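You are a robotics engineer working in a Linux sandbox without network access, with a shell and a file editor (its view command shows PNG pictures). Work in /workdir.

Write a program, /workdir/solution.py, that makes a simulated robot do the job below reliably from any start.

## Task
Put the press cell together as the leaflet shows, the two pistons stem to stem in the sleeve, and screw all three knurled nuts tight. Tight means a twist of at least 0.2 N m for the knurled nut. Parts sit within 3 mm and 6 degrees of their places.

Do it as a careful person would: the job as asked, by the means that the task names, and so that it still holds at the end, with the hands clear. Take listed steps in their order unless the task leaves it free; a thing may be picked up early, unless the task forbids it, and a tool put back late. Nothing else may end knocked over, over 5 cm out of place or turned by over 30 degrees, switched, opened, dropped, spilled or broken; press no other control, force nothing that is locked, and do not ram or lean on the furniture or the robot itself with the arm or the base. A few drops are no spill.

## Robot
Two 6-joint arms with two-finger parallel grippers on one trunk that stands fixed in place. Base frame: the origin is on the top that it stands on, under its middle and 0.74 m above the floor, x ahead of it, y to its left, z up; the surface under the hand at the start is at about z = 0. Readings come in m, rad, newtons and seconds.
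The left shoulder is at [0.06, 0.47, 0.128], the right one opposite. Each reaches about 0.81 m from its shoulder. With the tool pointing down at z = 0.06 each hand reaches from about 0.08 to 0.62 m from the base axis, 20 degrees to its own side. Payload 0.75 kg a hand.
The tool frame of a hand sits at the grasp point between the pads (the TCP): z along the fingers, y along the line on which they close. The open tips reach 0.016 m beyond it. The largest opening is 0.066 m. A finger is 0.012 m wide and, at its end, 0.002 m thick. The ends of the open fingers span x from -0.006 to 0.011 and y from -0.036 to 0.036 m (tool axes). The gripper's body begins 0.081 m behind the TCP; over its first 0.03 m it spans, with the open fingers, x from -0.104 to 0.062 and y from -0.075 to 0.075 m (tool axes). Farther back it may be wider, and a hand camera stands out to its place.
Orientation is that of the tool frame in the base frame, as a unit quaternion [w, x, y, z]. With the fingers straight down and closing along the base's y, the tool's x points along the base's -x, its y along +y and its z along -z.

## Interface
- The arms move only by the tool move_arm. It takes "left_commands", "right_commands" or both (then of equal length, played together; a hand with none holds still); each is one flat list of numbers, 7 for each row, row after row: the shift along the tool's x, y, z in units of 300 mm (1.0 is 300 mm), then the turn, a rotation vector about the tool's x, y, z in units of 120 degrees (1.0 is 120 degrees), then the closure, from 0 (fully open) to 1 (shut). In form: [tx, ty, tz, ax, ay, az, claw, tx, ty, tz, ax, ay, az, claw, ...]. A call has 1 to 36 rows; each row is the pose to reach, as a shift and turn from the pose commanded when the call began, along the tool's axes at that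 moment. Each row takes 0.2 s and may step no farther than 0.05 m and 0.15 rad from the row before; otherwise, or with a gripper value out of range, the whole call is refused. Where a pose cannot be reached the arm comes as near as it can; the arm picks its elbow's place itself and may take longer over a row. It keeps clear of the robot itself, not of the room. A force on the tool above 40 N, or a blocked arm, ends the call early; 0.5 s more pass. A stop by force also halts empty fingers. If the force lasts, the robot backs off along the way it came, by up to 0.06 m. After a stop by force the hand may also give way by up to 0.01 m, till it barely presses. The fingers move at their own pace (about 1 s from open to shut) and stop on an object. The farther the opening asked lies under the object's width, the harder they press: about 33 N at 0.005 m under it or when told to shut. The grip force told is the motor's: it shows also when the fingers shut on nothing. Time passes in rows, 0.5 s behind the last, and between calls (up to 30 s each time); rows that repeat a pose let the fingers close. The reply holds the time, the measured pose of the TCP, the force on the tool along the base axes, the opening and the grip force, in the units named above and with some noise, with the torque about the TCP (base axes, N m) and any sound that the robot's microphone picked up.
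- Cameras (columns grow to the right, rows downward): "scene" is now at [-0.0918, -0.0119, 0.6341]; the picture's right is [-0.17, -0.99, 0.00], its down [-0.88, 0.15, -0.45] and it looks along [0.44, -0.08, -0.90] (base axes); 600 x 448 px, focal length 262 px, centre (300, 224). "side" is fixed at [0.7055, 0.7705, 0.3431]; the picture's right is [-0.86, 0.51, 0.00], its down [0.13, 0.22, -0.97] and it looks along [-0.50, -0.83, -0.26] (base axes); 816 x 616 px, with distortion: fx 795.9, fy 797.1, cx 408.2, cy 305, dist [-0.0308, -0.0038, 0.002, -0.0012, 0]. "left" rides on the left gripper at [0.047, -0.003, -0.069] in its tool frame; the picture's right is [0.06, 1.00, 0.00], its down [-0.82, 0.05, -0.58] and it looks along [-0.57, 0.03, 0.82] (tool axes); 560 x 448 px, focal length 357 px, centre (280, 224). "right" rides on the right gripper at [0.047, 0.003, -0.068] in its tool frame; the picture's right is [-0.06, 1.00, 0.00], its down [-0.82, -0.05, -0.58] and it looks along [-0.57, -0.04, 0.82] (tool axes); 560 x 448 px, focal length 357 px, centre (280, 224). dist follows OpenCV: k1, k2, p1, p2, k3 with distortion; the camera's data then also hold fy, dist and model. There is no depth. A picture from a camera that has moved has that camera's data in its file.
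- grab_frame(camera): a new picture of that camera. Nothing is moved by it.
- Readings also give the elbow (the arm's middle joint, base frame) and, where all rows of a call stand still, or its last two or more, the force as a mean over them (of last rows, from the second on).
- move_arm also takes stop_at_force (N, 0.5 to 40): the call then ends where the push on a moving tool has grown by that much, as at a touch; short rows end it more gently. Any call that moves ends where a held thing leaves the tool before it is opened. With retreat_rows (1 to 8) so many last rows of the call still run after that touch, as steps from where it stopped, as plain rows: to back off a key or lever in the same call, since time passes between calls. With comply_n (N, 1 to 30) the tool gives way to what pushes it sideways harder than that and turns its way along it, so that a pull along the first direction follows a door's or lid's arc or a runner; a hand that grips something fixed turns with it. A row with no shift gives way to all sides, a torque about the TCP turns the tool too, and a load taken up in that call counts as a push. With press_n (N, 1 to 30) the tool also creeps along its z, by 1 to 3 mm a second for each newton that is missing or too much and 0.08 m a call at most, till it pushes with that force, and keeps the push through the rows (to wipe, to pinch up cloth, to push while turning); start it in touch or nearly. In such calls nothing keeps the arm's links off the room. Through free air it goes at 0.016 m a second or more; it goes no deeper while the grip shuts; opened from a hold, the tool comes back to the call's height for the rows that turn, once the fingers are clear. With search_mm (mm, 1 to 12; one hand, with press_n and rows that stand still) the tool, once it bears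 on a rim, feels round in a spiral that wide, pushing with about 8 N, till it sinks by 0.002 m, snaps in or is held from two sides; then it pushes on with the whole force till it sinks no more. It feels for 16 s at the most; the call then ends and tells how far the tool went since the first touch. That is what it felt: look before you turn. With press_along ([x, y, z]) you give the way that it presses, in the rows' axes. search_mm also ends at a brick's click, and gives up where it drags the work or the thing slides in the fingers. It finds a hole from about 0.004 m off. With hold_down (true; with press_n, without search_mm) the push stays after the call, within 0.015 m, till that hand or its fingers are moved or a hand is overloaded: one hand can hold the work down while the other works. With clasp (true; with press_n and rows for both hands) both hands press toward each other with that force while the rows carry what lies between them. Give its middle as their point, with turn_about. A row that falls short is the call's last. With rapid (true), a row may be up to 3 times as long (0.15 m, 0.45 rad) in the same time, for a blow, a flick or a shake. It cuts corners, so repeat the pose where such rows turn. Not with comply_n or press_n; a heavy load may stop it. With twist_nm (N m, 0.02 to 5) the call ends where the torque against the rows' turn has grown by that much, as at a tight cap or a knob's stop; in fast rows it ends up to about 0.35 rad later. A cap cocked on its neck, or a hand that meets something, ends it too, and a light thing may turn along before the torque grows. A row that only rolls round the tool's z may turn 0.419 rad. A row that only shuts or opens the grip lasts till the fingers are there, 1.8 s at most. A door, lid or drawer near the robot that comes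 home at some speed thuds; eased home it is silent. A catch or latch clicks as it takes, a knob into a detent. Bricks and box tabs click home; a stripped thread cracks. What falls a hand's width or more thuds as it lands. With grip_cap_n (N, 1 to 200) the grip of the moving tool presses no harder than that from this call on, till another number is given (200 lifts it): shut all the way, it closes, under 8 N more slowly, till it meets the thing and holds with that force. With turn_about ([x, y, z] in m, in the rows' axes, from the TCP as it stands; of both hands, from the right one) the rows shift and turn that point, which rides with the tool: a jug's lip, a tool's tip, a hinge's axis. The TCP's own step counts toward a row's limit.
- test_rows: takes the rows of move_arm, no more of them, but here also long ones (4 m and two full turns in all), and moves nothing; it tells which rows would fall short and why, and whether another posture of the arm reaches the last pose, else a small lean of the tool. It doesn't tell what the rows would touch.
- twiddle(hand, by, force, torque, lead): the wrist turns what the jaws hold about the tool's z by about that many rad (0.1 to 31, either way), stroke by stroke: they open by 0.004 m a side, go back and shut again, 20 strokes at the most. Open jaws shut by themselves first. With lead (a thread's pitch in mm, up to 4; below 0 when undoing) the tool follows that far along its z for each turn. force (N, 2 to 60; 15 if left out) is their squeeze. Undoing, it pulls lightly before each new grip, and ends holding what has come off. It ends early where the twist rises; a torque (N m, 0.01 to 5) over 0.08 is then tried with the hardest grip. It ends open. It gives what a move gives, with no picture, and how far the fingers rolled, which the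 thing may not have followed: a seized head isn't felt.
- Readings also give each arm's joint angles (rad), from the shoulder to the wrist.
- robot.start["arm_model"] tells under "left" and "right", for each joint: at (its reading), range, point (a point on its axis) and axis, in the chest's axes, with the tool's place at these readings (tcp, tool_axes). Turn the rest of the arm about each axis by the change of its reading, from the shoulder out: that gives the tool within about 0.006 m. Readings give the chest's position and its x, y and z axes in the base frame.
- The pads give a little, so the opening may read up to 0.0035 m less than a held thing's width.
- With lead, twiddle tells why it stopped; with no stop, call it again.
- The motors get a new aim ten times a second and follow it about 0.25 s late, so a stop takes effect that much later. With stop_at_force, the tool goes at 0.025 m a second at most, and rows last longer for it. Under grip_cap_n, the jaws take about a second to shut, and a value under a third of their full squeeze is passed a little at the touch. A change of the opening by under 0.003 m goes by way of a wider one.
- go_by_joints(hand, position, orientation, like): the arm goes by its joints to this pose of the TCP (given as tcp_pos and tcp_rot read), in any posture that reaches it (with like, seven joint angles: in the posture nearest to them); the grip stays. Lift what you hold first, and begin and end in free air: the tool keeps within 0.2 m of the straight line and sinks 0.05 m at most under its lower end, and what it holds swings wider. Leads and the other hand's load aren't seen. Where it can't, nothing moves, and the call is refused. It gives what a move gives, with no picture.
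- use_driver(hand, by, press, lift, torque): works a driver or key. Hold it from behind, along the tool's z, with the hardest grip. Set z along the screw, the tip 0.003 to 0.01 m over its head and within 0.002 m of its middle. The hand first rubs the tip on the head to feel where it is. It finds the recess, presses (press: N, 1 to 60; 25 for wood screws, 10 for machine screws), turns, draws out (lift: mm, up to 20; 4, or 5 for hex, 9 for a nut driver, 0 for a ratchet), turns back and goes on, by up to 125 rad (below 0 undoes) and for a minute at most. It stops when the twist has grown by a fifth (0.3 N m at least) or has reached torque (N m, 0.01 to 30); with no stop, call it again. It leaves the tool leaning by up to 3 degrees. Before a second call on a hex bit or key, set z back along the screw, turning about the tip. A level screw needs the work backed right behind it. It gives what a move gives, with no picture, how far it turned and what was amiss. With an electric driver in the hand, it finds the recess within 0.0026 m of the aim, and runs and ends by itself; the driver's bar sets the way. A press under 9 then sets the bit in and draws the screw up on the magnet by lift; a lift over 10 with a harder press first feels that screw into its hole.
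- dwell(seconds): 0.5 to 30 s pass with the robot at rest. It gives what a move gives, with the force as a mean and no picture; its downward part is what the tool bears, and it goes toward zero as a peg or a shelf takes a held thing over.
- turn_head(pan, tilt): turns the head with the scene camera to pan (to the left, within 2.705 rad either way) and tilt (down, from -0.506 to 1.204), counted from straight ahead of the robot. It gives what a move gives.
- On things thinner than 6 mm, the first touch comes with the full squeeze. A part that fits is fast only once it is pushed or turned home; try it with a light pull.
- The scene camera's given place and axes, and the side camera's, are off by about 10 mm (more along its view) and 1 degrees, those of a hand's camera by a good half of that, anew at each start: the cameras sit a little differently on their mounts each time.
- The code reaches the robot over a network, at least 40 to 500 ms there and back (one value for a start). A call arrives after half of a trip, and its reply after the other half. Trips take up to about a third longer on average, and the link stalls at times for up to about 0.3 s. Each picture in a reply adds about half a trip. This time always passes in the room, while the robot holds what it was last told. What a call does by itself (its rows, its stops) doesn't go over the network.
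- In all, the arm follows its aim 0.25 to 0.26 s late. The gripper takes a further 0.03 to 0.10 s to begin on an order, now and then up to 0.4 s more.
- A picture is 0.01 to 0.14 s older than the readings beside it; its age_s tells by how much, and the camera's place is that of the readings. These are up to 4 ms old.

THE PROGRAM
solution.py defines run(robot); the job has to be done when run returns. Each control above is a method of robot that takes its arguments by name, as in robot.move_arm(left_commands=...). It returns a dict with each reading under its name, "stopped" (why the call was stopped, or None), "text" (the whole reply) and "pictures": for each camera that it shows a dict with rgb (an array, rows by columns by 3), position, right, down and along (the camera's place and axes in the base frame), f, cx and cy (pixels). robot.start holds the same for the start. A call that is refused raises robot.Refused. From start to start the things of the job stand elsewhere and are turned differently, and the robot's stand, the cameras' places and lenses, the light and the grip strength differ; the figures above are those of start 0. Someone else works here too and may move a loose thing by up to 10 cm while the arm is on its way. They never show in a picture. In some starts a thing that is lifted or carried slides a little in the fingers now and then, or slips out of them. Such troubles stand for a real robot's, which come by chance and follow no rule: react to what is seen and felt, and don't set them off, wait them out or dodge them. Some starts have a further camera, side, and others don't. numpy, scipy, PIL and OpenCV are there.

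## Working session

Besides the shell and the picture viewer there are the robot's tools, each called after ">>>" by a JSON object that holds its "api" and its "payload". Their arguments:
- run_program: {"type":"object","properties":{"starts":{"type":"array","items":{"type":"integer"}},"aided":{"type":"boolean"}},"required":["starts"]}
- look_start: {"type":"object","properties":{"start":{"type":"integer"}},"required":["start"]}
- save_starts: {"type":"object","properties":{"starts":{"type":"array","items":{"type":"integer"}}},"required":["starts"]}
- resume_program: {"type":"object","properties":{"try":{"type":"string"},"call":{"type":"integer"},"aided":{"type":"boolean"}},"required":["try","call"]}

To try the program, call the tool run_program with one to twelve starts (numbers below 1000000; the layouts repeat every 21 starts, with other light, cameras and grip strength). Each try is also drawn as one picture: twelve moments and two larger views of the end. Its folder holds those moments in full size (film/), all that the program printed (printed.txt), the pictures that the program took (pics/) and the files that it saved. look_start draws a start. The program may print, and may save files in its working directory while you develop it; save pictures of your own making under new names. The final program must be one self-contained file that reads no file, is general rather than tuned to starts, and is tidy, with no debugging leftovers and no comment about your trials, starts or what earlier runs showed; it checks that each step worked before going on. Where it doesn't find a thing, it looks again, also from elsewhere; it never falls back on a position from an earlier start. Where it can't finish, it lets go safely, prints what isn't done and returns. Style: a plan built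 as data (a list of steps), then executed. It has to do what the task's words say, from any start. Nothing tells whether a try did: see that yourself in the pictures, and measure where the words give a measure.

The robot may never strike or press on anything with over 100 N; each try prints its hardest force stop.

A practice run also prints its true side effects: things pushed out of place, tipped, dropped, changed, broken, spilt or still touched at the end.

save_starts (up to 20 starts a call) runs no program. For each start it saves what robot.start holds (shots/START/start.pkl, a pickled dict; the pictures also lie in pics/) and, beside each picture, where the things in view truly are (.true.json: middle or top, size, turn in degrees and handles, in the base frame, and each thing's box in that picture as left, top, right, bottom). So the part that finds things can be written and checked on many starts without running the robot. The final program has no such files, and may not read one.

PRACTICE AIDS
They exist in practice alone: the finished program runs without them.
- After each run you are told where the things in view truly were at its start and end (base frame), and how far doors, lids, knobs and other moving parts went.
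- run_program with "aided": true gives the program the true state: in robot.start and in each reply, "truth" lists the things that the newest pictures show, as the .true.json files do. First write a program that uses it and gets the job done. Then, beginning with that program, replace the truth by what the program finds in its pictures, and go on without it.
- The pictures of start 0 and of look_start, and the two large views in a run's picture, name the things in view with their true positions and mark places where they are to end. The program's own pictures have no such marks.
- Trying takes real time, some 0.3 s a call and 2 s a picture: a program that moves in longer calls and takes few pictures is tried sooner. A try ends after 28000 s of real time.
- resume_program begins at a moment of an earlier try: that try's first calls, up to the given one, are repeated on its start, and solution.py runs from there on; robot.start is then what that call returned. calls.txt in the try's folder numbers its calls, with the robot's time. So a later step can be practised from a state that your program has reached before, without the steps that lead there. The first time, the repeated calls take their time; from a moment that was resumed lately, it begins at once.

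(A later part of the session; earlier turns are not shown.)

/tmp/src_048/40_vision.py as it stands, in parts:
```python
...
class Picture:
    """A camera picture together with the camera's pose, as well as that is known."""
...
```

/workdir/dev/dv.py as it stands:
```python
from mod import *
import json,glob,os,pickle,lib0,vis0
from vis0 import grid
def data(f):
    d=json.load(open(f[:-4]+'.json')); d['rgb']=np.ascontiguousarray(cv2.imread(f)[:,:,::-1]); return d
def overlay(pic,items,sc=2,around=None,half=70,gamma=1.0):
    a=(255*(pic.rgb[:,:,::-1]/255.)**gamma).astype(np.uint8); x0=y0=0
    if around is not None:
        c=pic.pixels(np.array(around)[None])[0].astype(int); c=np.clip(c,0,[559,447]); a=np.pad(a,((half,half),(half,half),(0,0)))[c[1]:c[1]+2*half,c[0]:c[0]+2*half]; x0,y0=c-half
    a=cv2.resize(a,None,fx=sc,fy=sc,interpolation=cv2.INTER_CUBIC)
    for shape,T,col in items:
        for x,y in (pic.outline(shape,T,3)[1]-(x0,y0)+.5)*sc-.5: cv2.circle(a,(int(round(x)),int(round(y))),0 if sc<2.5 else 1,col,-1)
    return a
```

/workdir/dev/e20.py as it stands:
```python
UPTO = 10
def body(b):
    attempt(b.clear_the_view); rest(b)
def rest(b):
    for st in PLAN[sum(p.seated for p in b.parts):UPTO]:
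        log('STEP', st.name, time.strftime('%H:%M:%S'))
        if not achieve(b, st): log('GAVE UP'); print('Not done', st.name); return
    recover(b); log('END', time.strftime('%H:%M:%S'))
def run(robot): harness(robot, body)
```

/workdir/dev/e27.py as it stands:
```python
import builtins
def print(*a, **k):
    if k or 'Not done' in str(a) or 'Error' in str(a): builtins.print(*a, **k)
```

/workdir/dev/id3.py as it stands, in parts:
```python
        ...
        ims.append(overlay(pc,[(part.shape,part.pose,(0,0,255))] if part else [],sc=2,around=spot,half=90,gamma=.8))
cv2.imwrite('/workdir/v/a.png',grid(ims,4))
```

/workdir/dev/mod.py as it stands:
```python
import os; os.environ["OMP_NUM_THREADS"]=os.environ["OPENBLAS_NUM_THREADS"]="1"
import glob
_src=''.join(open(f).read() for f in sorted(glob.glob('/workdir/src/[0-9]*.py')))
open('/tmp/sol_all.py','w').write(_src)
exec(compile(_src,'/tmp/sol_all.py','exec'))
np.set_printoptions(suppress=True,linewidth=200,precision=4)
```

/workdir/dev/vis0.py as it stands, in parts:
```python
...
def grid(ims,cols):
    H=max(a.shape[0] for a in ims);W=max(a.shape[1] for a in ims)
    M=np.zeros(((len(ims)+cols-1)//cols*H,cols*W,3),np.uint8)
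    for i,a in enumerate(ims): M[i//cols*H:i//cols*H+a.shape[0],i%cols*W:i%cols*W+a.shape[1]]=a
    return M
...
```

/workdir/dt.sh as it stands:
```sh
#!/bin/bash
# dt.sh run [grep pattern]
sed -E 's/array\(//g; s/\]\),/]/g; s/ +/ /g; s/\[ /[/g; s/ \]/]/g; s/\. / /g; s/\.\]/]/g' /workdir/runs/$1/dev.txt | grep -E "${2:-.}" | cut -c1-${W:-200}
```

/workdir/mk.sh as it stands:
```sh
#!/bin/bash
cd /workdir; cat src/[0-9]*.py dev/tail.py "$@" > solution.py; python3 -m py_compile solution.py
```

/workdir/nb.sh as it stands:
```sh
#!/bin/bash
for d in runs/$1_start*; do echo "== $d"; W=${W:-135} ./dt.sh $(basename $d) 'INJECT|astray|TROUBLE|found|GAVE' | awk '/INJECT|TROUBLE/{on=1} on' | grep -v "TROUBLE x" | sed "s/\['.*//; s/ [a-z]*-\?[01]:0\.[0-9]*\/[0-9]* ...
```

>>> {"api": "run_program", "payload": {"starts": [203,204,205,206,207,208,209,210,211,212,213,214]}}

```text
start 203: the program ran to its end; ended at 1242 s after 603 calls; force stops 0; side effects: none; picture: runs/048_start203/film.png
truly, at the start (base frame, m): press cell base middle [0.321, 0.066, 0.062], turned 162.0 degrees; insulating cup middle [0.47, 0.113, 0.006], turned -106.0 degrees; cell piston middle [0.573, -0.063, 0.018], turned -159.0 degrees; pellet sleeve middle [0.214, 0.044, 0.02], turned 118.0 degrees; steel jacket middle [0.473, 0.024, 0.015], turned 146.0 degrees; cell piston middle [0.396, -0.352, 0.018], turned 125.0 degrees; insulating cup middle [0.4, -0.221, 0.006], turned -119.0 degrees; three-armed top plate middle [0.383, -0.07, 0.006], turned 4.0 degrees; knurled nut middle [0.209, -0.09, 0.009], turned 57.0 degrees; knurled nut middle [0.464, -0.252, 0.009], turned -48.0 degrees; knurled nut middle [0.479, -0.371, 0.009], turned 24.0 degrees; leaflet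 middle [0.714, -0.023, 0.133], turned -88.0 degrees
truly, at the end (base frame, m): press cell base middle [0.32, 0.071, 0.062], turned 162.0 degrees; insulating cup middle [0.32, 0.072, 0.02], turned -153.0 degrees; cell piston middle [0.32, 0.071, 0.076], turned 16.0 degrees; pellet sleeve middle [0.321, 0.072, 0.056], turned 179.0 degrees; steel jacket middle [0.321, 0.072, 0.051], turned 37.0 degrees; cell piston middle [0.32, 0.072, 0.04], turned 180.0 degrees; insulating cup middle [0.321, 0.072, 0.096], turned -81.0 degrees; three-armed top plate middle [0.314, 0.079, 0.108], turned 42.0 degrees; knurled nut middle [0.291, 0.104, 0.123], turned -143.0 degrees; knurled nut middle [0.363, 0.081, 0.123], turned 179.0 degrees; knurled nut middle [0.307, 0.03, 0.123], turned -160.0 degrees
lower cup, open side up, in the ring
lower piston, stem up, in the cup
sleeve over the stem
jacket over the sleeve
upper piston, stem down, in the sleeve
upper cup, open side down, on the piston
top plate over the three posts
nut 1 screwed tight
nut 2 screwed tight
  the right arm was stopped in row 6 (right hand): the held thing left the tool; the commanded pose is now the measured one
nut 3 screwed tight

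start 204: the program ran to its end; ended at 1291 s after 607 calls; force stops 0; side effects: none; picture: runs/048_start204/film.png
truly, at the start (base frame, m): press cell base middle [0.276, 0.013, 0.062], turned -9.0 degrees; insulating cup middle [-0.026, -0.142, 0.006], turned -2.0 degrees; cell piston middle [0.108, -0.017, 0.018], turned 140.0 degrees; pellet sleeve middle [0.047, -0.323, 0.02], turned 177.0 degrees; steel jacket middle [0.132, -0.318, 0.015], turned 71.0 degrees; cell piston middle [0.083, -0.077, 0.018], turned -93.0 degrees; insulating cup middle [0.069, 0.121, 0.006], turned 119.0 degrees; three-armed top plate middle [0.189, -0.167, 0.006], turned -127.0 degrees; knurled nut middle [0.212, 0.337, 0.009], turned -47.0 degrees; knurled nut middle [0.104, 0.229, 0.009], turned -120.0 degrees; knurled nut middle [0.046, 0.265, 0.009], turned -178.0 degrees
truly, at the end (base frame, m): press cell base middle [0.275, 0.017, 0.062], turned -13.0 degrees; insulating cup middle [0.275, 0.016, 0.02], turned 21.0 degrees; cell piston middle [0.276, 0.016, 0.04], turned -124.0 degrees; pellet sleeve middle [0.276, 0.016, 0.056], turned -86.0 degrees; steel jacket middle [0.276, 0.016, 0.051], turned -165.0 degrees; cell piston middle [0.276, 0.016, 0.076], turned -40.0 degrees; insulating cup middle [0.276, 0.016, 0.096], turned -79.0 degrees; three-armed top plate middle [0.284, 0.01, 0.108], turned -133.0 degrees; knurled nut middle [0.233, 0.004, 0.123], turned 69.0 degrees; knurled nut middle [0.285, 0.06, 0.123], turned 47.0 degrees; knurled nut middle [0.308, -0.013, 0.123], turned -8.0 degrees
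lower cup, open side up, in the ring
lower piston, stem up, in the cup
  the piston is not in the fingers
  the right arm was stopped in row 1 (right hand): the held thing left the tool; the commanded pose is now the measured one
sleeve over the stem
jacket over the sleeve
upper piston, stem down, in the sleeve
upper cup, open side down, on the piston
top plate over the three posts
nut 1 screwed tight
nut 2 screwed tight
nut 3 screwed tight

start 205: the program ran to its end; ended at 1152 s after 532 calls; force stops 0; side effects: none; picture: runs/048_start205/film.png
truly, at the start (base frame, m): press cell base middle [0.2, -0.106, 0.062], turned 160.0 degrees; insulating cup middle [0.244, 0.028, 0.006], turned -71.0 degrees; cell piston middle [0.19, 0.202, 0.018], turned 31.0 degrees; pellet sleeve middle [0.161, 0.005, 0.02], turned -86.0 degrees; steel jacket middle [0.121, 0.251, 0.015], turned 163.0 degrees; cell piston middle [0.171, -0.348, 0.018], turned 109.0 degrees; insulating cup middle [0.328, -0.192, 0.006], turned -29.0 degrees; three-armed top plate middle [0.435, -0.309, 0.006], turned 52.0 degrees; knurled nut middle [0.414, -0.151, 0.009], turned -89.0 degrees; knurled nut middle [0.216, -0.316, 0.009], turned 144.0 degrees; knurled nut middle [0.549, -0.366, 0.009], turned -49.0 degrees; leaflet middle [0.46, 0.117, 0.133], turned -45.0 degrees
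truly, at the end (base frame, m): press cell base middle [0.198, -0.109, 0.062], turned 160.0 degrees; insulating cup middle [0.199, -0.109, 0.02], turned -35.0 degrees; cell piston middle [0.199, -0.109, 0.076], turned -4.0 degrees; pellet sleeve middle [0.199, -0.109, 0.056], turned -96.0 degrees; steel jacket middle [0.199, -0.11, 0.051], turned 2.0 degrees; cell piston middle [0.199, -0.109, 0.04], turned -170.0 degrees; insulating cup middle [0.199, -0.11, 0.096], turned 48.0 degrees; three-armed top plate middle [0.192, -0.101, 0.108], turned 40.0 degrees; knurled nut middle [0.183, -0.15, 0.123], turned 82.0 degrees; knurled nut middle [0.17, -0.075, 0.123], turned -40.0 degrees; knurled nut middle [0.242, -0.102, 0.123], turned 137.0 degrees
lower cup, open side up, in the ring
lower piston, stem up, in the cup
sleeve over the stem
jacket over the sleeve
upper piston, stem down, in the sleeve
upper cup, open side down, on the piston
top plate over the three posts
nut 1 screwed tight
nut 2 screwed tight
nut 3 screwed tight

start 206: the program ran to its end; ended at 1098 s after 378 calls; force stops 0; side effects: none; picture: runs/048_start206/film.png
truly, at the start (base frame, m): press cell base middle [0.096, -0.139, 0.062], turned 89.0 degrees; insulating cup middle [0.145, -0.357, 0.006], turned 114.0 degrees; cell piston middle [0.121, -0.265, 0.018], turned -59.0 degrees; pellet sleeve middle [-0.023, -0.252, 0.02], turned 79.0 degrees; steel jacket middle [0.259, -0.189, 0.015], turned -129.0 degrees; cell piston middle [0.175, 0.159, 0.018], turned -151.0 degrees; insulating cup middle [0.302, -0.113, 0.006], turned 108.0 degrees; three-armed top plate middle [0.328, 0.148, 0.006], turned 168.0 degrees; knurled nut middle [0.16, 0.282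, 0.009], turned 179.0 degrees; knurled nut middle [0.193, -0.074, 0.009], turned -165.0 degrees; knurled nut middle [0.38, -0.063, 0.009], turned -16.0 degrees
truly, at the end (base frame, m): press cell base middle [0.096, -0.139, 0.062], turned 89.0 degrees; insulating cup middle [0.168, -0.42, 0.006], turned 125.0 degrees; cell piston middle [0.095, -0.14, 0.04], turned 2.0 degrees; pellet sleeve middle [0.095, -0.14, 0.056], turned 23.0 degrees; steel jacket middle [0.095, -0.14, 0.051], turned -122.0 degrees; cell piston middle [0.095, -0.139, 0.076], turned 121.0 degrees; insulating cup middle [0.096, -0.139, 0.02], turned 162.0 degrees; three-armed top plate middle [0.328, 0.148, 0.006], turned 168.0 degrees; knurled nut middle [0.16, 0.282, 0.009], turned 179.0 degrees; knurled nut middle [0.193, -0.074, 0.009], turned -165.0 degrees; knurled nut middle [0.38, -0.063, 0.009], turned -16.0 degrees
lower cup, open side up, in the ring
  the cup is not where it was seen last
  the cup stands the other way up than it seemed
lower piston, stem up, in the cup
sleeve over the stem
jacket over the sleeve
upper piston, stem down, in the sleeve
upper cup, open side down, on the piston
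  no arm can bring a cup to its seat
  the cup stands the other way up than it seemed
  no arm can bring a cup to its seat
  the cup stands the other way up than it seemed
  no arm can bring a cup to its seat
  no arm can bring a cup to its seat
Not done: upper cup, open side down, on the piston; top plate over the three posts; nut 1 screwed tight; nut 2 screwed tight; nut 3 screwed tight

start 207: the program ran to its end; ended at 1267 s after 534 calls; force stops 0; side effects: none; picture: runs/048_start207/film.png
truly, at the start (base frame, m): press cell base middle [0.088, -0.093, 0.062], turned 150.0 degrees; insulating cup middle [0.33, -0.103, 0.006], turned -47.0 degrees; cell piston middle [0.303, -0.031, 0.018], turned -49.0 degrees; pellet sleeve middle [0.098, 0.067, 0.02], turned -136.0 degrees; steel jacket middle [0.217, 0.045, 0.015], turned 149.0 degrees; cell piston middle [0.356, -0.466, 0.018], turned 156.0 degrees; insulating cup middle [0.152, -0.195, 0.006], turned -33.0 degrees; three-armed top plate middle [0.608, -0.269, 0.006], turned -145.0 degrees; knurled nut middle [0.199, -0.042, 0.009], turned 105.0 degrees; knurled nut middle [0.429, -0.239, 0.009], turned 90.0 degrees; knurled nut middle [0.357, -0.195, 0.009], turned -132.0 degrees; leaflet middle [0.427, 0.118, 0.133], turned -39.0 degrees
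truly, at the end (base frame, m): press cell base middle [0.088, -0.097, 0.062], turned 148.0 degrees; insulating cup middle [0.088, -0.096, 0.02], turned -22.0 degrees; cell piston middle [0.088, -0.096, 0.076], turned -125.0 degrees; pellet sleeve middle [0.088, -0.096, 0.056], turned -114.0 degrees; steel jacket middle [0.088, -0.096, 0.051], turned 178.0 degrees; cell piston middle [0.088, -0.096, 0.04], turned 152.0 degrees; insulating cup middle [0.088, -0.096, 0.096], turned 9.0 degrees; three-armed top plate middle [0.098, -0.097, 0.108], turned -91.0 degrees; knurled nut middle [0.067, -0.058, 0.123], turned 174.0 degrees; knurled nut middle [0.132, -0.098, 0.123], turned -78.0 degrees; knurled nut middle [0.065, -0.134, 0.123], turned 63.0 degrees; leaflet middle [0.427, 0.118, 0.133], turned -39.0 degrees
lower cup, open side up, in the ring
lower piston, stem up, in the cup
sleeve over the stem
jacket over the sleeve
upper piston, stem down, in the sleeve
upper cup, open side down, on the piston
top plate over the three posts
nut 1 screwed tight
nut 2 screwed tight
nut 3 screwed tight

start 208: the program ran to its end; ended at 1295 s after 579 calls; force stops 0; side effects: none; picture: runs/048_start208/film.png
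truly, at the start (base frame, m): press cell base middle [0.269, 0.055, 0.062], turned 137.0 degrees; insulating cup middle [0.137, -0.136, 0.006], turned 49.0 degrees; cell piston middle [0.131, 0.14, 0.018], turned 91.0 degrees; pellet sleeve middle [-0.023, 0.23, 0.02], turned -138.0 degrees; steel jacket middle [0.1, 0.212, 0.015], turned 34.0 degrees; cell piston middle [0.22, -0.416, 0.018], turned 164.0 degrees; insulating cup middle [0.298, -0.194, 0.006], turned -28.0 degrees; three-armed top plate middle [0.491, -0.149, 0.006], turned 54.0 degrees; knurled nut middle [0.377, -0.273, 0.009], turned 173.0 degrees; knurled nut middle [0.209, -0.16, 0.009], turned -98.0 degrees; knurled nut middle [0.353, -0.103, 0.009], turned -53.0 degrees; leaflet middle [0.437, 0.162, 0.133], turned -42.0 degrees
truly, at the end (base frame, m): press cell base middle [0.268, 0.058, 0.062], turned 138.0 degrees; insulating cup middle [0.268, 0.058, 0.02], turned 15.0 degrees; cell piston middle [0.268, 0.058, 0.04], turned 34.0 degrees; pellet sleeve middle [0.268, 0.058, 0.056], turned -153.0 degrees; steel jacket middle [0.268, 0.058, 0.051], turned -9.0 degrees; cell piston middle [0.268, 0.059, 0.076], turned 82.0 degrees; insulating cup middle [0.268, 0.058, 0.096], turned 147.0 degrees; three-armed top plate middle [0.266, 0.068, 0.108], turned 18.0 degrees; knurled nut middle [0.254, 0.1, 0.123], turned 31.0 degrees; knurled nut middle [0.239, 0.025, 0.123], turned 8.0 degrees; knurled nut middle [0.311, 0.049, 0.123], turned -65.0 degrees; leaflet middle [0.437, 0.162, 0.133], turned -42.0 degrees
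lower cup, open side up, in the ring
lower piston, stem up, in the cup
sleeve over the stem
jacket over the sleeve
upper piston, stem down, in the sleeve
upper cup, open side down, on the piston
top plate over the three posts
nut 1 screwed tight
nut 2 screwed tight
nut 3 screwed tight

start 209: the program ran to its end; ended at 1367 s after 679 calls; force stops 0; side effects: none; picture: runs/048_start209/film.png
truly, at the start (base frame, m): press cell base middle [0.228, 0.118, 0.062], turned 134.0 degrees; insulating cup middle [0.467, 0.182, 0.006], turned 71.0 degrees; cell piston middle [0.223, -0.07, 0.018], turned -27.0 degrees; pellet sleeve middle [0.313, -0.18, 0.02], turned -136.0 degrees; steel jacket middle [0.364, -0.023, 0.015], turned -147.0 degrees; cell piston middle [0.237, -0.165, 0.018], turned 139.0 degrees; insulating cup middle [0.267, -0.295, 0.006], turned -97.0 degrees; three-armed top plate middle [0.402, -0.397, 0.006], turned 86.0 degrees; knurled nut middle [0.241, -0.459, 0.009], turned 161.0 degrees; knurled nut middle [0.278, -0.237, 0.009], turned -5.0 degrees; knurled nut middle [0.246, -0.393, 0.009], turned -56.0 degrees
truly, at the end (base frame, m): press cell base middle [0.225, 0.12, 0.062], turned 132.0 degrees; insulating cup middle [0.225, 0.12, 0.02], turned 94.0 degrees; cell piston middle [0.225, 0.121, 0.04], turned 153.0 degrees; pellet sleeve middle [0.225, 0.121, 0.056], turned 37.0 degrees; steel jacket middle [0.225, 0.121, 0.051], turned 37.0 degrees; cell piston middle [0.225, 0.121, 0.076], turned -68.0 degrees; insulating cup middle [0.225, 0.121, 0.096], turned 98.0 degrees; three-armed top plate middle [0.224, 0.13, 0.108], turned 11.0 degrees; knurled nut middle [0.267, 0.106, 0.123], turned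 24.0 degrees; knurled nut middle [0.216, 0.163, 0.123], turned 167.0 degrees; knurled nut middle [0.192, 0.091, 0.123], turned 132.0 degrees
lower cup, open side up, in the ring
lower piston, stem up, in the cup
  the piston is not in the fingers
  the left arm was stopped in row 1 (left hand): the held thing left the tool; the commanded pose is now the measured one
sleeve over the stem
jacket over the sleeve
upper piston, stem down, in the sleeve
  the right arm was stopped in row 6 (right hand): the held thing left the tool; the commanded pose is now the measured one
upper cup, open side down, on the piston
top plate over the three posts
nut 1 screwed tight
nut 2 screwed tight
nut 3 screwed tight
  the left arm was stopped in row 6 (left hand): the held thing left the tool; the commanded pose is now the measured one

start 210: the program ran to its end; ended at 1206 s after 560 calls; force stops 0; side effects: none; picture: runs/048_start210/film.png
truly, at the start (base frame, m): press cell base middle [0.256, -0.127, 0.062], turned 60.0 degrees; insulating cup middle [0.11, 0.005, 0.006], turned 88.0 degrees; cell piston middle [0.042, -0.23, 0.018], turned 99.0 degrees; pellet sleeve middle [-0.005, -0.292, 0.02], turned -13.0 degrees; steel jacket middle [0.304, -0.26, 0.015], turned -162.0 degrees; cell piston middle [0.385, 0.025, 0.018], turned 40.0 degrees; insulating cup middle [0.284, 0.0, 0.006], turned 117.0 degrees; three-armed top plate middle [0.147, 0.224, 0.006], turned -88.0 degrees; knurled nut middle [0.325, 0.151, 0.009], turned 78.0 degrees; knurled nut middle [0.04, 0.075, 0.009], turned 115.0 degrees; knurled nut middle [0.219, 0.363, 0.009], turned -88.0 degrees
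truly, at the end (base frame, m): press cell base middle [0.252, -0.127, 0.062], turned 57.0 degrees; insulating cup middle [0.252, -0.127, 0.02], turned 77.0 degrees; cell piston middle [0.253, -0.126, 0.04], turned 35.0 degrees; pellet sleeve middle [0.253, -0.127, 0.056], turned -98.0 degrees; steel jacket middle [0.253, -0.127, 0.051], turned -177.0 degrees; cell piston middle [0.253, -0.126, 0.076], turned -67.0 degrees; insulating cup middle [0.254, -0.126, 0.096], turned 99.0 degrees; three-armed top plate middle [0.252, -0.137, 0.108], turned 177.0 degrees; knurled nut middle [0.216, -0.103, 0.123], turned -133.0 degrees; knurled nut middle [0.292, -0.107, 0.123], turned -67.0 degrees; knurled nut middle [0.25, -0.171, 0.123], turned 4.0 degrees
lower cup, open side up, in the ring
lower piston, stem up, in the cup
sleeve over the stem
jacket over the sleeve
upper piston, stem down, in the sleeve
upper cup, open side down, on the piston
top plate over the three posts
nut 1 screwed tight
nut 2 screwed tight
nut 3 screwed tight

start 211: the program ran to its end; ended at 1193 s after 514 calls; force stops 0; side effects: none; picture: runs/048_start211/film.png
truly, at the start (base frame, m): press cell base middle [0.066, -0.228, 0.062], turned 172.0 degrees; insulating cup middle [-0.043, -0.096, 0.006], turned 26.0 degrees; cell piston middle [0.196, -0.031, 0.018], turned 10.0 degrees; pellet sleeve middle [0.058, 0.131, 0.02], turned -142.0 degrees; steel jacket middle [0.181, 0.119, 0.015], turned -87.0 degrees; cell piston middle [0.134, -0.133, 0.018], turned -109.0 degrees; insulating cup middle [0.297, -0.062, 0.006], turned -81.0 degrees; three-armed top plate middle [0.38, -0.138, 0.006], turned -154.0 degrees; knurled nut middle [0.486, -0.058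, 0.009], turned 136.0 degrees; knurled nut middle [0.215, -0.162, 0.009], turned 165.0 degrees; knurled nut middle [0.365, -0.361, 0.009], turned 13.0 degrees; leaflet middle [0.384, 0.194, 0.133], turned -39.0 degrees
truly, at the end (base frame, m): press cell base middle [0.065, -0.231, 0.062], turned 171.0 degrees; insulating cup middle [0.066, -0.231, 0.02], turned -154.0 degrees; cell piston middle [0.066, -0.23, 0.076], turned 159.0 degrees; pellet sleeve middle [0.066, -0.231, 0.056], turned 60.0 degrees; steel jacket middle [0.066, -0.231, 0.051], turned 144.0 degrees; cell piston middle [0.066, -0.23, 0.04], turned -47.0 degrees; insulating cup middle [0.066, -0.23, 0.096], turned 4.0 degrees; three-armed top plate middle [0.075, -0.227, 0.108], turned -69.0 degrees; knurled nut middle [0.107, -0.215, 0.123], turned -50.0 degrees; knurled nut middle [0.058, -0.274, 0.123], turned -19.0 degrees; knurled nut middle [0.031, -0.203, 0.123], turned -131.0 degrees; leaflet middle [0.384, 0.194, 0.133], turned -39.0 degrees
lower cup, open side up, in the ring
lower piston, stem up, in the cup
sleeve over the stem
jacket over the sleeve
upper piston, stem down, in the sleeve
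upper cup, open side down, on the piston
top plate over the three posts
nut 1 screwed tight
nut 2 screwed tight
nut 3 screwed tight

start 212: the program ran to its end; ended at 1372 s after 663 calls; force stops 0; side effects: none; picture: runs/048_start212/film.png
truly, at the start (base frame, m): press cell base middle [0.162, -0.064, 0.062], turned 117.0 degrees; insulating cup middle [0.402, 0.13, 0.006], turned 133.0 degrees; cell piston middle [0.341, 0.305, 0.018], turned 127.0 degrees; pellet sleeve middle [0.451, 0.026, 0.02], turned 15.0 degrees; steel jacket middle [0.219, 0.166, 0.015], turned -112.0 degrees; cell piston middle [0.391, -0.413, 0.018], turned 152.0 degrees; insulating cup middle [0.236, -0.251, 0.006], turned -127.0 degrees; three-armed top plate middle [0.349, -0.544, 0.006], turned 176.0 degrees; knurled nut middle [0.343, -0.149, 0.009], turned 118.0 degrees; knurled nut middle [0.199, -0.412, 0.009], turned 124.0 degrees; knurled nut middle [0.41, -0.309, 0.009], turned 46.0 degrees; leaflet middle [0.606, -0.158, 0.133], turned -86.0 degrees
truly, at the end (base frame, m): press cell base middle [0.143, -0.061, 0.062], turned 97.0 degrees; insulating cup middle [0.143, -0.061, 0.02], turned 56.0 degrees; cell piston middle [0.142, -0.062, 0.076], turned -171.0 degrees; pellet sleeve middle [0.142, -0.061, 0.056], turned -157.0 degrees; steel jacket middle [0.142, -0.062, 0.051], turned 16.0 degrees; cell piston middle [0.143, -0.061, 0.04], turned -141.0 degrees; insulating cup middle [0.142, -0.061, 0.096], turned -114.0 degrees; three-armed top plate middle [0.149, -0.069, 0.108], turned -143.0 degrees; knurled nut middle [0.16, -0.021, 0.123], turned -84.0 degrees; knurled nut middle [0.169, -0.096, 0.123], turned -78.0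 degrees; knurled nut middle [0.099, -0.066, 0.123], turned -105.0 degrees
lower cup, open side up, in the ring
lower piston, stem up, in the cup
sleeve over the stem
jacket over the sleeve
upper piston, stem down, in the sleeve
upper cup, open side down, on the piston
top plate over the three posts
nut 1 screwed tight
  a move of the right arm was refused: row 1 steps farther than a row can; nothing moved
nut 2 screwed tight
nut 3 screwed tight

start 213: the program ran to its end; ended at 1338 s after 588 calls; force stops 0; side effects: none; picture: runs/048_start213/film.png
truly, at the start (base frame, m): press cell base middle [0.269, -0.036, 0.062], turned -57.0 degrees; insulating cup middle [0.231, 0.08, 0.006], turned 35.0 degrees; cell piston middle [0.074, -0.061, 0.018], turned 171.0 degrees; pellet sleeve middle [0.132, 0.107, 0.02], turned -4.0 degrees; steel jacket middle [0.112, 0.269, 0.015], turned -6.0 degrees; cell piston middle [0.436, -0.277, 0.018], turned -89.0 degrees; insulating cup middle [0.346, -0.136, 0.006], turned -53.0 degrees; three-armed top plate middle [0.18, -0.255, 0.006], turned -47.0 degrees; knurled nut middle [0.284, -0.342, 0.009], turned 114.0 degrees; knurled nut middle [0.464, -0.089, 0.009], turned -31.0 degrees; knurled nut middle [0.251, -0.178, 0.009], turned -164.0 degrees; leaflet middle [0.503, 0.101, 0.133], turned -48.0 degrees
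truly, at the end (base frame, m): press cell base middle [0.265, -0.04, 0.062], turned -57.0 degrees; insulating cup middle [0.266, -0.04, 0.02], turned 71.0 degrees; cell piston middle [0.265, -0.04, 0.076], turned -160.0 degrees; pellet sleeve middle [0.265, -0.039, 0.056], turned -128.0 degrees; steel jacket middle [0.265, -0.039, 0.051], turned 6.0 degrees; cell piston middle [0.266, -0.039, 0.04], turned -80.0 degrees; insulating cup middle [0.265, -0.04, 0.096], turned -63.0 degrees; three-armed top plate middle [0.274, -0.033, 0.108], turned -58.0 degrees; knurled nut middle [0.267, -0.083, 0.123], turned -65.0 degrees; knurled nut middle [0.302, -0.016, 0.123], turned 120.0 degrees; knurled nut middle [0.226, -0.019, 0.123], turned 8.0 degrees
lower cup, open side up, in the ring
lower piston, stem up, in the cup
sleeve over the stem
jacket over the sleeve
  the left arm was stopped in row 6 (left hand): the held thing left the tool; the commanded pose is now the measured one
upper piston, stem down, in the sleeve
  the right arm was stopped in row 6 (right hand): the held thing left the tool; the commanded pose is now the measured one
upper cup, open side down, on the piston
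top plate over the three posts
nut 1 screwed tight
nut 2 screwed tight
nut 3 screwed tight

start 214: the program ran to its end; ended at 1173 s after 559 calls; force stops 0; side effects: none; picture: runs/048_start214/film.png
truly, at the start (base frame, m): press cell base middle [0.331, -0.095, 0.062], turned -22.0 degrees; insulating cup middle [0.165, -0.075, 0.006], turned 17.0 degrees; cell piston middle [0.118, -0.004, 0.018], turned -44.0 degrees; pellet sleeve middle [0.055, -0.184, 0.02], turned -7.0 degrees; steel jacket middle [0.204, 0.036, 0.015], turned -115.0 degrees; cell piston middle [0.583, -0.452, 0.018], turned -118.0 degrees; insulating cup middle [0.368, -0.297, 0.006], turned -45.0 degrees; three-armed top plate middle [0.243, -0.365, 0.006], turned -97.0 degrees; knurled nut middle [0.344, -0.235, 0.009], turned 57.0 degrees; knurled nut middle [0.435, -0.456, 0.009], turned -22.0 degrees; knurled nut middle [0.422, -0.32, 0.009], turned 84.0 degrees; leaflet middle [0.496, 0.072, 0.133], turned -50.0 degrees
truly, at the end (base frame, m): press cell base middle [0.331, -0.091, 0.062], turned -23.0 degrees; insulating cup middle [0.331, -0.091, 0.02], turned 80.0 degrees; cell piston middle [0.331, -0.091, 0.04], turned -60.0 degrees; pellet sleeve middle [0.331, -0.091, 0.056], turned -32.0 degrees; steel jacket middle [0.331, -0.091, 0.051], turned -100.0 degrees; cell piston middle [0.331, -0.091, 0.076], turned -173.0 degrees; insulating cup middle [0.331, -0.091, 0.096], turned -4.0 degrees; three-armed top plate middle [0.337, -0.099, 0.108], turned -143.0 degrees; knurled nut middle [0.348, -0.05, 0.123], turned -142.0 degrees; knurled nut middle [0.287, -0.096, 0.123], turned -178.0 degrees; knurled nut middle [0.358, -0.126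, 0.123], turned -106.0 degrees
lower cup, open side up, in the ring
lower piston, stem up, in the cup
sleeve over the stem
jacket over the sleeve
upper piston, stem down, in the sleeve
upper cup, open side down, on the piston
top plate over the three posts
nut 1 screwed tight
nut 2 screwed tight
nut 3 screwed tight
```

```bash
cd /workdir; cat runs/048_start212/printed.txt | head -20; grep -n -i "refus" -B12 -A6 runs/048_start212/calls.txt | cut -c1-260 | head -50; ls runs/048_start212; ./mk.sh dev/e20.py dev/e27.py
```

```text
lower cup, open side up, in the ring
lower piston, stem up, in the cup
sleeve over the stem
jacket over the sleeve
upper piston, stem down, in the sleeve
upper cup, open side down, on the piston
top plate over the three posts
nut 1 screwed tight
  a move of the right arm was refused: row 1 steps farther than a row can; nothing moved
nut 2 screwed tight
nut 3 screwed tight
calls.txt
film
film.png
pics
printed.txt
solution.py
```

View /workdir/runs/048_start206/film.png

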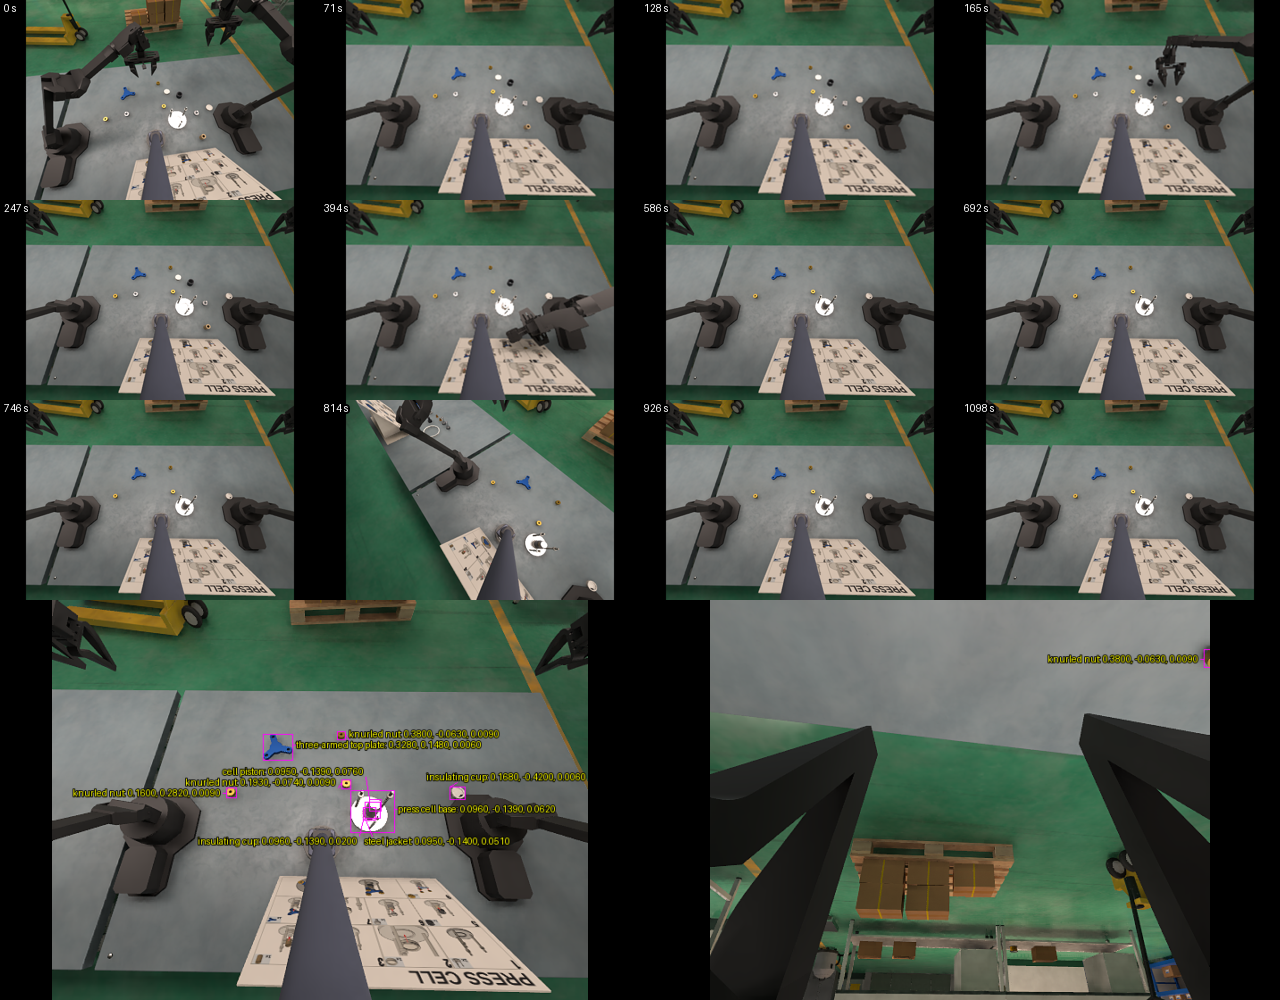

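```bash
cd /workdir; awk 'NR>=300 && NR<=480' runs/048_start212/calls.txt | cut -c1-110 | awk 'NR%1==0' | grep -n "turn_head" ; sed -n 1,5p runs/048_start212/calls.txt | cut -c1-200; grep -n "turn_head" runs/048_start212/calls.txt
```

```text
88:387 832.4 s turn_head
1 0.2 s grab_frame
2 0.6 s grab_frame
3 1.6 s go_by_joints
4 5.0 s move_arm
5 5.9 s go_by_joints
7:7 11.5 s turn_head
56:56 145.1 s turn_head
58:58 146.9 s turn_head
84:84 207.0 s turn_head
387:387 832.4 s turn_head
```

>>> {"api": "run_program", "payload": {"starts": [206,212], "aided": true}}

```text
start 206: the program ran to its end; ended at 1153 s after 546 calls; force stops 0; side effects: none; picture: runs/049_start206/film.png
truly, at the start (base frame, m): press cell base middle [0.096, -0.139, 0.062], turned 89.0 degrees; insulating cup middle [0.145, -0.357, 0.006], turned 114.0 degrees; cell piston middle [0.121, -0.265, 0.018], turned -59.0 degrees; pellet sleeve middle [-0.023, -0.252, 0.02], turned 79.0 degrees; steel jacket middle [0.259, -0.189, 0.015], turned -129.0 degrees; cell piston middle [0.175, 0.159, 0.018], turned -151.0 degrees; insulating cup middle [0.302, -0.113, 0.006], turned 108.0 degrees; three-armed top plate middle [0.328, 0.148, 0.006], turned 168.0 degrees; knurled nut middle [0.16, 0.282, 0.009], turned 179.0 degrees; knurled nut middle [0.193, -0.074, 0.009], turned -165.0 degrees; knurled nut middle [0.38, -0.063, 0.009], turned -16.0 degrees
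truly, at the end (base frame, m): press cell base middle [0.092, -0.141, 0.062], turned 86.0 degrees; insulating cup middle [0.092, -0.141, 0.02], turned 28.0 degrees; cell piston middle [0.092, -0.141, 0.04], turned -70.0 degrees; pellet sleeve middle [0.092, -0.141, 0.056], turned 22.0 degrees; steel jacket middle [0.092, -0.142, 0.051], turned -128.0 degrees; cell piston middle [0.092, -0.141, 0.076], turned 128.0 degrees; insulating cup middle [0.092, -0.141, 0.096], turned 112.0 degrees; three-armed top plate middle [0.097, -0.151, 0.108], turned -155.0 degrees; knurled nut middle [0.117, -0.105, 0.123], turned -37.0 degrees; knurled nut middle [0.111, -0.181, 0.123], turned -12.0 degrees; knurled nut middle [0.048, -0.138, 0.123], turned 164.0 degrees

start 212: the program ran to its end; ended at 1285 s after 609 calls; force stops 0; side effects: none; picture: runs/049_start212/film.png
truly, at the start (base frame, m): press cell base middle [0.162, -0.064, 0.062], turned 117.0 degrees; insulating cup middle [0.402, 0.13, 0.006], turned 133.0 degrees; cell piston middle [0.341, 0.305, 0.018], turned 127.0 degrees; pellet sleeve middle [0.451, 0.026, 0.02], turned 15.0 degrees; steel jacket middle [0.219, 0.166, 0.015], turned -112.0 degrees; cell piston middle [0.391, -0.413, 0.018], turned 152.0 degrees; insulating cup middle [0.236, -0.251, 0.006], turned -127.0 degrees; three-armed top plate middle [0.349, -0.544, 0.006], turned 176.0 degrees; knurled nut middle [0.343, -0.149, 0.009], turned 118.0 degrees; knurled nut middle [0.199, -0.412, 0.009], turned 124.0 degrees; knurled nut middle [0.41, -0.309, 0.009], turned 46.0 degrees; leaflet middle [0.606, -0.158, 0.133], turned -86.0 degrees
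truly, at the end (base frame, m): press cell base middle [0.158, -0.067, 0.062], turned 111.0 degrees; insulating cup middle [0.158, -0.067, 0.02], turned -110.0 degrees; cell piston middle [0.158, -0.067, 0.076], turned -165.0 degrees; pellet sleeve middle [0.158, -0.067, 0.056], turned -144.0 degrees; steel jacket middle [0.158, -0.067, 0.051], turned 29.0 degrees; cell piston middle [0.158, -0.067, 0.04], turned -131.0 degrees; insulating cup middle [0.158, -0.067, 0.096], turned -100.0 degrees; three-armed top plate middle [0.166, -0.073, 0.108], turned -129.0 degrees; knurled nut middle [0.117, -0.082, 0.123], turned -66.0 degrees; knurled nut middle [0.193, -0.094, 0.123], turned -83.0 degrees; knurled nut middle [0.165, -0.023, 0.123], turned -117.0 degrees
```

```bash
cd /workdir; H=20 W=200 ./nb.sh 049; W=200 ./dt.sh 049_start206 'leg cup|apart'; sed -n 355,390p runs/048_start212/calls.txt | tr '\n' ';'; ls runs/048_start212/pics | awk -F_ '$1>=355 && $1<=410' | tr '\n' ' '; echo; ls runs/048_start206/pics | awk -F_ '$1>=60' | tr '\n' ' '; W=170 ./dt.sh 049_start212 . | awk '/STEP nut 1/{on=1} /STEP nut 2/{on=0} on' | grep -v "  *base\| at " | head -30
```

```text
== runs/049_start206
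== runs/049_start212
[89 212s] TROUBLE the cup is not where it was seen last 
[98 227s] found cup [427.7 79.6 6.5] tilt 0 ([431., 78., 6] 0, 136.0)
[40 110s] arms apart [-4.2 12.7 0 0 0 -1.2]
[69 181s] leg cup [133.9 -360 6] right grip 0 55 cost 5.5 4.1 0.0 None
[217 479s] leg cup [294.3 -117.1 6.1] right grip 1 -15 cost 3.1 2.8 0.0 None
355 785.5 s grab_frame;356 788.0 s move_arm;357 789.5 s move_arm;358 790.6 s move_arm;359 791.6 s move_arm;360 792.5 s move_arm;361 793.5 s move_arm;362 794.4 s move_arm;363 795.4 s move_arm;364 796.3 s move_arm;365 797.5 s move_arm;366 798.8 s move_arm;367 800.8 s move_arm;368 801.0 s grab_frame;369 803.5 s move_arm;370 805.0 s move_arm;371 806.4 s move_arm;372 807.3 s move_arm;373 808.2 s move_arm;374 809.2 s move_arm;375 810.1 s move_arm;376 811.1 s move_arm;377 812.2 s move_arm;378 813.4 s move_arm;379 815.0 s move_arm;380 817.1 s move_arm;381 817.3 s grab_frame;382 821.8 s go_by_joints;383 823.0 s move_arm;384 824.4 s move_arm;385 826.2 s move_arm;386 831.1 s move_arm;387 832.4 s turn_head;388 832.6 s grab_frame;389 840.8 s move_arm;390 843.0 s move_arm;358_right.json 358_right.png 364_right.json 364_right.png 372_right.json 372_right.png 380_right.json 380_right.png 387_right.json 387_right.png 404_right.json 404_right.png 
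060_scene.json 060_scene.png 062_scene.json 062_scene.png 064_left.json 064_left.png 067_left.json 067_left.png 069_left.json 069_left.png 074_right.json 074_right.png 076_right.json 076_right.png 079_right.json 079_right.png 081_right.json 081_right.png 083_right.json 083_right.png 086_right.json 086_right.png 089_scene.json 089_scene.png 091_right.json 091_right.png 094_right.json 094_right.png 097_scene.json 097_scene.png 099_scene.json 099_scene.png 101_left.json 101_left.png 105_right.json 105_right.png 108_right.json 108_right.png 111_scene.json 111_scene.png 114_right.json 114_right.png 116_right.json 116_right.png 119_right.json 119_right.png 122_right.json 122_right.png 125_right.json 125_right.png 133_right.json 133_right.png 135_right.json 135_right.png 139_right.json 139_right.png 142_right.json 142_right.png 147_right.json 147_right.png 149_right.json 149_right.png 160_right.json 160_right.png 163_right.json 163_right.png 165_right.json 165_right.png 167_right.json 167_right.png 170_right.json 170_right.png 172_right.json 172_right.png 175_right.json 175_right.png 181_right.json 181_right.png 183_right.json 183_right.png 186_right.json 186_right.png 190_right.json 190_right.png 193_right.json 193_right.png 195_right.json 195_right.png 197_right.json 197_right.png 205_right.json 205_right.png 207_right.json 207_right.png 209_right.json 209_right.png 213_right.json 213_right.png 216_right.json 216_right.png 218_right.json 218_right.png 220_right.json 220_right.png 229_right.json 229_right.png 233_left.json 233_left.png 235_left.json 235_left.png 240_left.json 240_left.png 243_left.json 243_left.png 245_left.json 245_left.png 255_right.json 255_right.png 259_right.json 259_right.png 265_right.json 265_right.png 268_right.json 268_right.png 272_right.json 272_right.png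 274_right.json 274_right.png 282_right.json 282_right.png 285_scene.json 285_scene.png 287_scene.json 287_scene.png 289_left.json 289_left.png 292_right.json 292_right.png 296_left.json 296_left.png 298_left.json 298_left.png 300_left.json 300_left.png 302_left.json 302_left.png 306_scene.json 306_scene.png 308_left.json 308_left.png 311_right.json 311_right.png 313_right.json 313_right.png 316_scene.json 316_scene.png 318_scene.json 318_scene.png 320_scene.json 320_scene.png 322_left.json 322_left.png 325_right.json 325_right.png 327_right.json 327_right.png 330_scene.json 330_scene.png 332_scene.json 332_scene.png 334_scene.json 334_scene.png 336_left.json 336_left.png 339_right.json 339_right.png 342_left.json 342_left.png 345_left.json 345_left.png 347_left.json 347_left.png 349_left.json 349_left.png 352_scene.json 352_scene.png 354_left.json 354_left.png 356_left.json 356_left.png 359_right.json 359_right.png 362_left.json 362_left.png 365_left.json 365_left.png 367_left.json 367_left.png 370_scene.json 370_scene.png 372_right.json 372_right.png 375_left.json 375_left.png 377_left.json 377_left.png 380_right.json 380_right.png 382_right.json 382_right.png 384_right.json 384_right.png 388_scene.json 388_scene.png 390_left.json 390_left.png 392_left.json 392_left.png 396_left.json 396_left.png 401_right.json 401_right.png 403_right.json 403_right.png 406_right.json 406_right.png 409_left.json 409_left.png 411_left.json 411_left.png 415_left.json 415_left.png 418_right.json 418_right.png 420_right.json 420_right.png 422_right.json 422_right.png [291 640s] STEP nut 1 screwed tight 17:45:08
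[291 640s] leg nut [407.7 -307.1 8.9] right grip 0 0 cost 2.5 19.2 0.0 None
[293 648s] sight nut 0.84 63 [-0.2 0 -0.1] [407.6 -307.1 8.8] ([410., -309., 9] 0, 46.0)
[295 652s] sight nut 0.70 70 [0.1 -0 -0.4] [407.7 -307.1 8.3] ([410., -309., 9] 0, 46.0)
[298 656s] sight nut 0.57 108 [-0.1 0 1] [407.6 -307.1 9.3] ([410., -309., 9] 0, 46.0)
[301 660s] hold nut 0.57 54 [-0.7 -0.1 0.6 -0.2 0 0] loose 0.58 [-0.9 -0.1 0.8 0.1 0.3 0] w 24.3
[303 666s] hold nut 0.58 52 [-0.1 0 0.1 0.1 -0.2 -0] loose 0.60 [-0.2 0 0.2 0.1 0.4 -0] w 24.3
[306 672s] hold nut 0.55 52 [-0.1 0.1 0 0.3 -0 -0] loose 0.59 [0.2 0.2 -0.5 0.5 1 -0.1] w 24.3
[308 676s] settled [-0.2 -0.4 11.9]
[309 678s] pushed 4 [0.3 -0.5 6.3] [-0.5, 2.4, -0.4]
[310 688s] stroke 5.7 h 6.7 [0.6 -0.4 5] w 24.3
[311 690s] pull 1.6 [0.5 -2.8 6.6]
[318 703s] regrip [-0.1 -0.3 6.6] w 24.3 ([164., -20., 129] 0, -64.0)
[319 711s] stroke 5.7 h 5.5 [0.4 -0.1 5.4] w 24.3
[325 722s] regrip [-0.1 -0.5 6.3] w 24.6 ([164., -20., 128] 0, -30.0)
[326 727s] stroke 5.7 h 4.4 [-0.1 -0.4 5.2] w 24.6
[331 736s] regrip [-0.2 -0.9 5.4] w 24.3 ([164., -20., 127] 0, 4.0)
[332 742s] stroke 5.7 h 3.3 [0.6 -0.6 4.4] w 24.3
[339 754s] regrip [0.1 -0.1 3.9] w 24.3 ([164., -20., 126] 0, 37.0)
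[340 759s] stroke 5.7 h 2.1 [0.3 -0.4 2.8] w 24.3
[345 768s] regrip [0.1 0 3.6] w 24.3 ([164., -20., 125] 0, 71.0)
[346 776s] stroke 5.7 h 1.0 [0.1 0.2 2.6] w 24.3
[351 786s] regrip [0.2 0 2] w 24.6 ([164., -20., 124] 0, 105.0)
[352 795s] move_arm STOPPED stopped in row 30 (right hand): the torque grew by the amount asked; the commanded pose is now the measured one
[352 795s] stroke 5.7 h 0.0 [0.1 0.1 1.3] w 24.3
[360 804s] friction 0.030
[366 813s] regrip [0.5 -0.4 0.4] w 24.0 ([164., -20., 123] 0, -108.0)
[367 814s] twist 0.28
[368 815s] twist 0.32
[371 819s] TIGHT 0.28
```

```bash
cd /workdir/dev; cat > m2.py <<'E'
from dv import *
import sys
d='/workdir/runs/'+sys.argv[1]; ims=[]
for k in sys.argv[2:]:
    f=glob.glob(f'{d}/pics/{int(k):03d}_*.png')[0]; p=Picture(data(f)); a=overlay(p,[],sc=float(os.environ.get('SC',.75)),gamma=.8); cv2.putText(a,k,(4,16),0,.6,(0,255,255)); ims.append(a[:, :int(560*float(os.environ.get('SC',.75)))]); print(k,p.camera[:3,3]*1e3,p.camera[:3,2])
cv2.imwrite('/workdir/v/a.png',grid(ims,4))
E
python3 m2.py 048_start212 380 387 404 $(ls ../runs/048_start212/pics | grep png | awk -F_ '$1>404 {print $1}' | head -5); cp ../v/a.png ../v/b.png; python3 m2.py 048_start206 91 94 105 108 292 311 313 339; grep grab_frame ../runs/048_start212/calls.txt | awk '{print NR,$1}' | awk '$2>330 && $2<400' | tr '\n' ';'; ls ../runs/048_start212/pics | grep png | grep -v ^000 | awk -F_ '{print NR,$1}' | awk '$2>370 && $2<470' | tr '\n' ';'
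```

```text
380 [186.   26.6 206.6] [-0.2484 -0.4945 -0.8329]
387 [186.6  26.5 205.2] [-0.2495 -0.4924 -0.8338]
404 [153.4 -60.  202.5] [ 0.1592  0.5603 -0.8128]
418 [162.  -60.  203.4] [ 0.0407  0.5694 -0.821 ]
431 [171.5 -59.8 203.4] [-0.0804  0.5496 -0.8316]
439 [-98.6   0.1 628.2] [ 0.3635  0.0006 -0.9316]
445 [159.1  27.4 209.1] [ 0.1754 -0.5183 -0.837 ]
450 [173.9 -62.4 198.9] [ 0.0127  0.6195 -0.7849]
91 [ 302.5 -355.1  167. ] [-0.7833  0.0381 -0.6205]
94 [ 276.  -326.1   50.5] [-0.9784 -0.2069 -0.0032]
105 [ 264.8 -431.5  199.6] [-0.27    0.1051 -0.9571]
108 [ 217.7 -350.8  175.6] [-0.156  -0.288  -0.9448]
292 [ 241.7 -468.2  201.7] [-0.1578  0.2486 -0.9557]
311 [ 273.8 -400.1  191.5] [-0.3228 -0.0806 -0.943 ]
313 [ 232.5 -369.5  171.2] [-0.2189 -0.2459 -0.9443]
339 [ 246.3 -377.6  179. ] [-0.2235 -0.1742 -0.959 ]
97 332;98 339;99 355;100 368;101 381;102 388;103 394;104 399;96 372;97 380;98 387;99 404;100 418;101 431;102 439;103 445;104 450;105 466;
```

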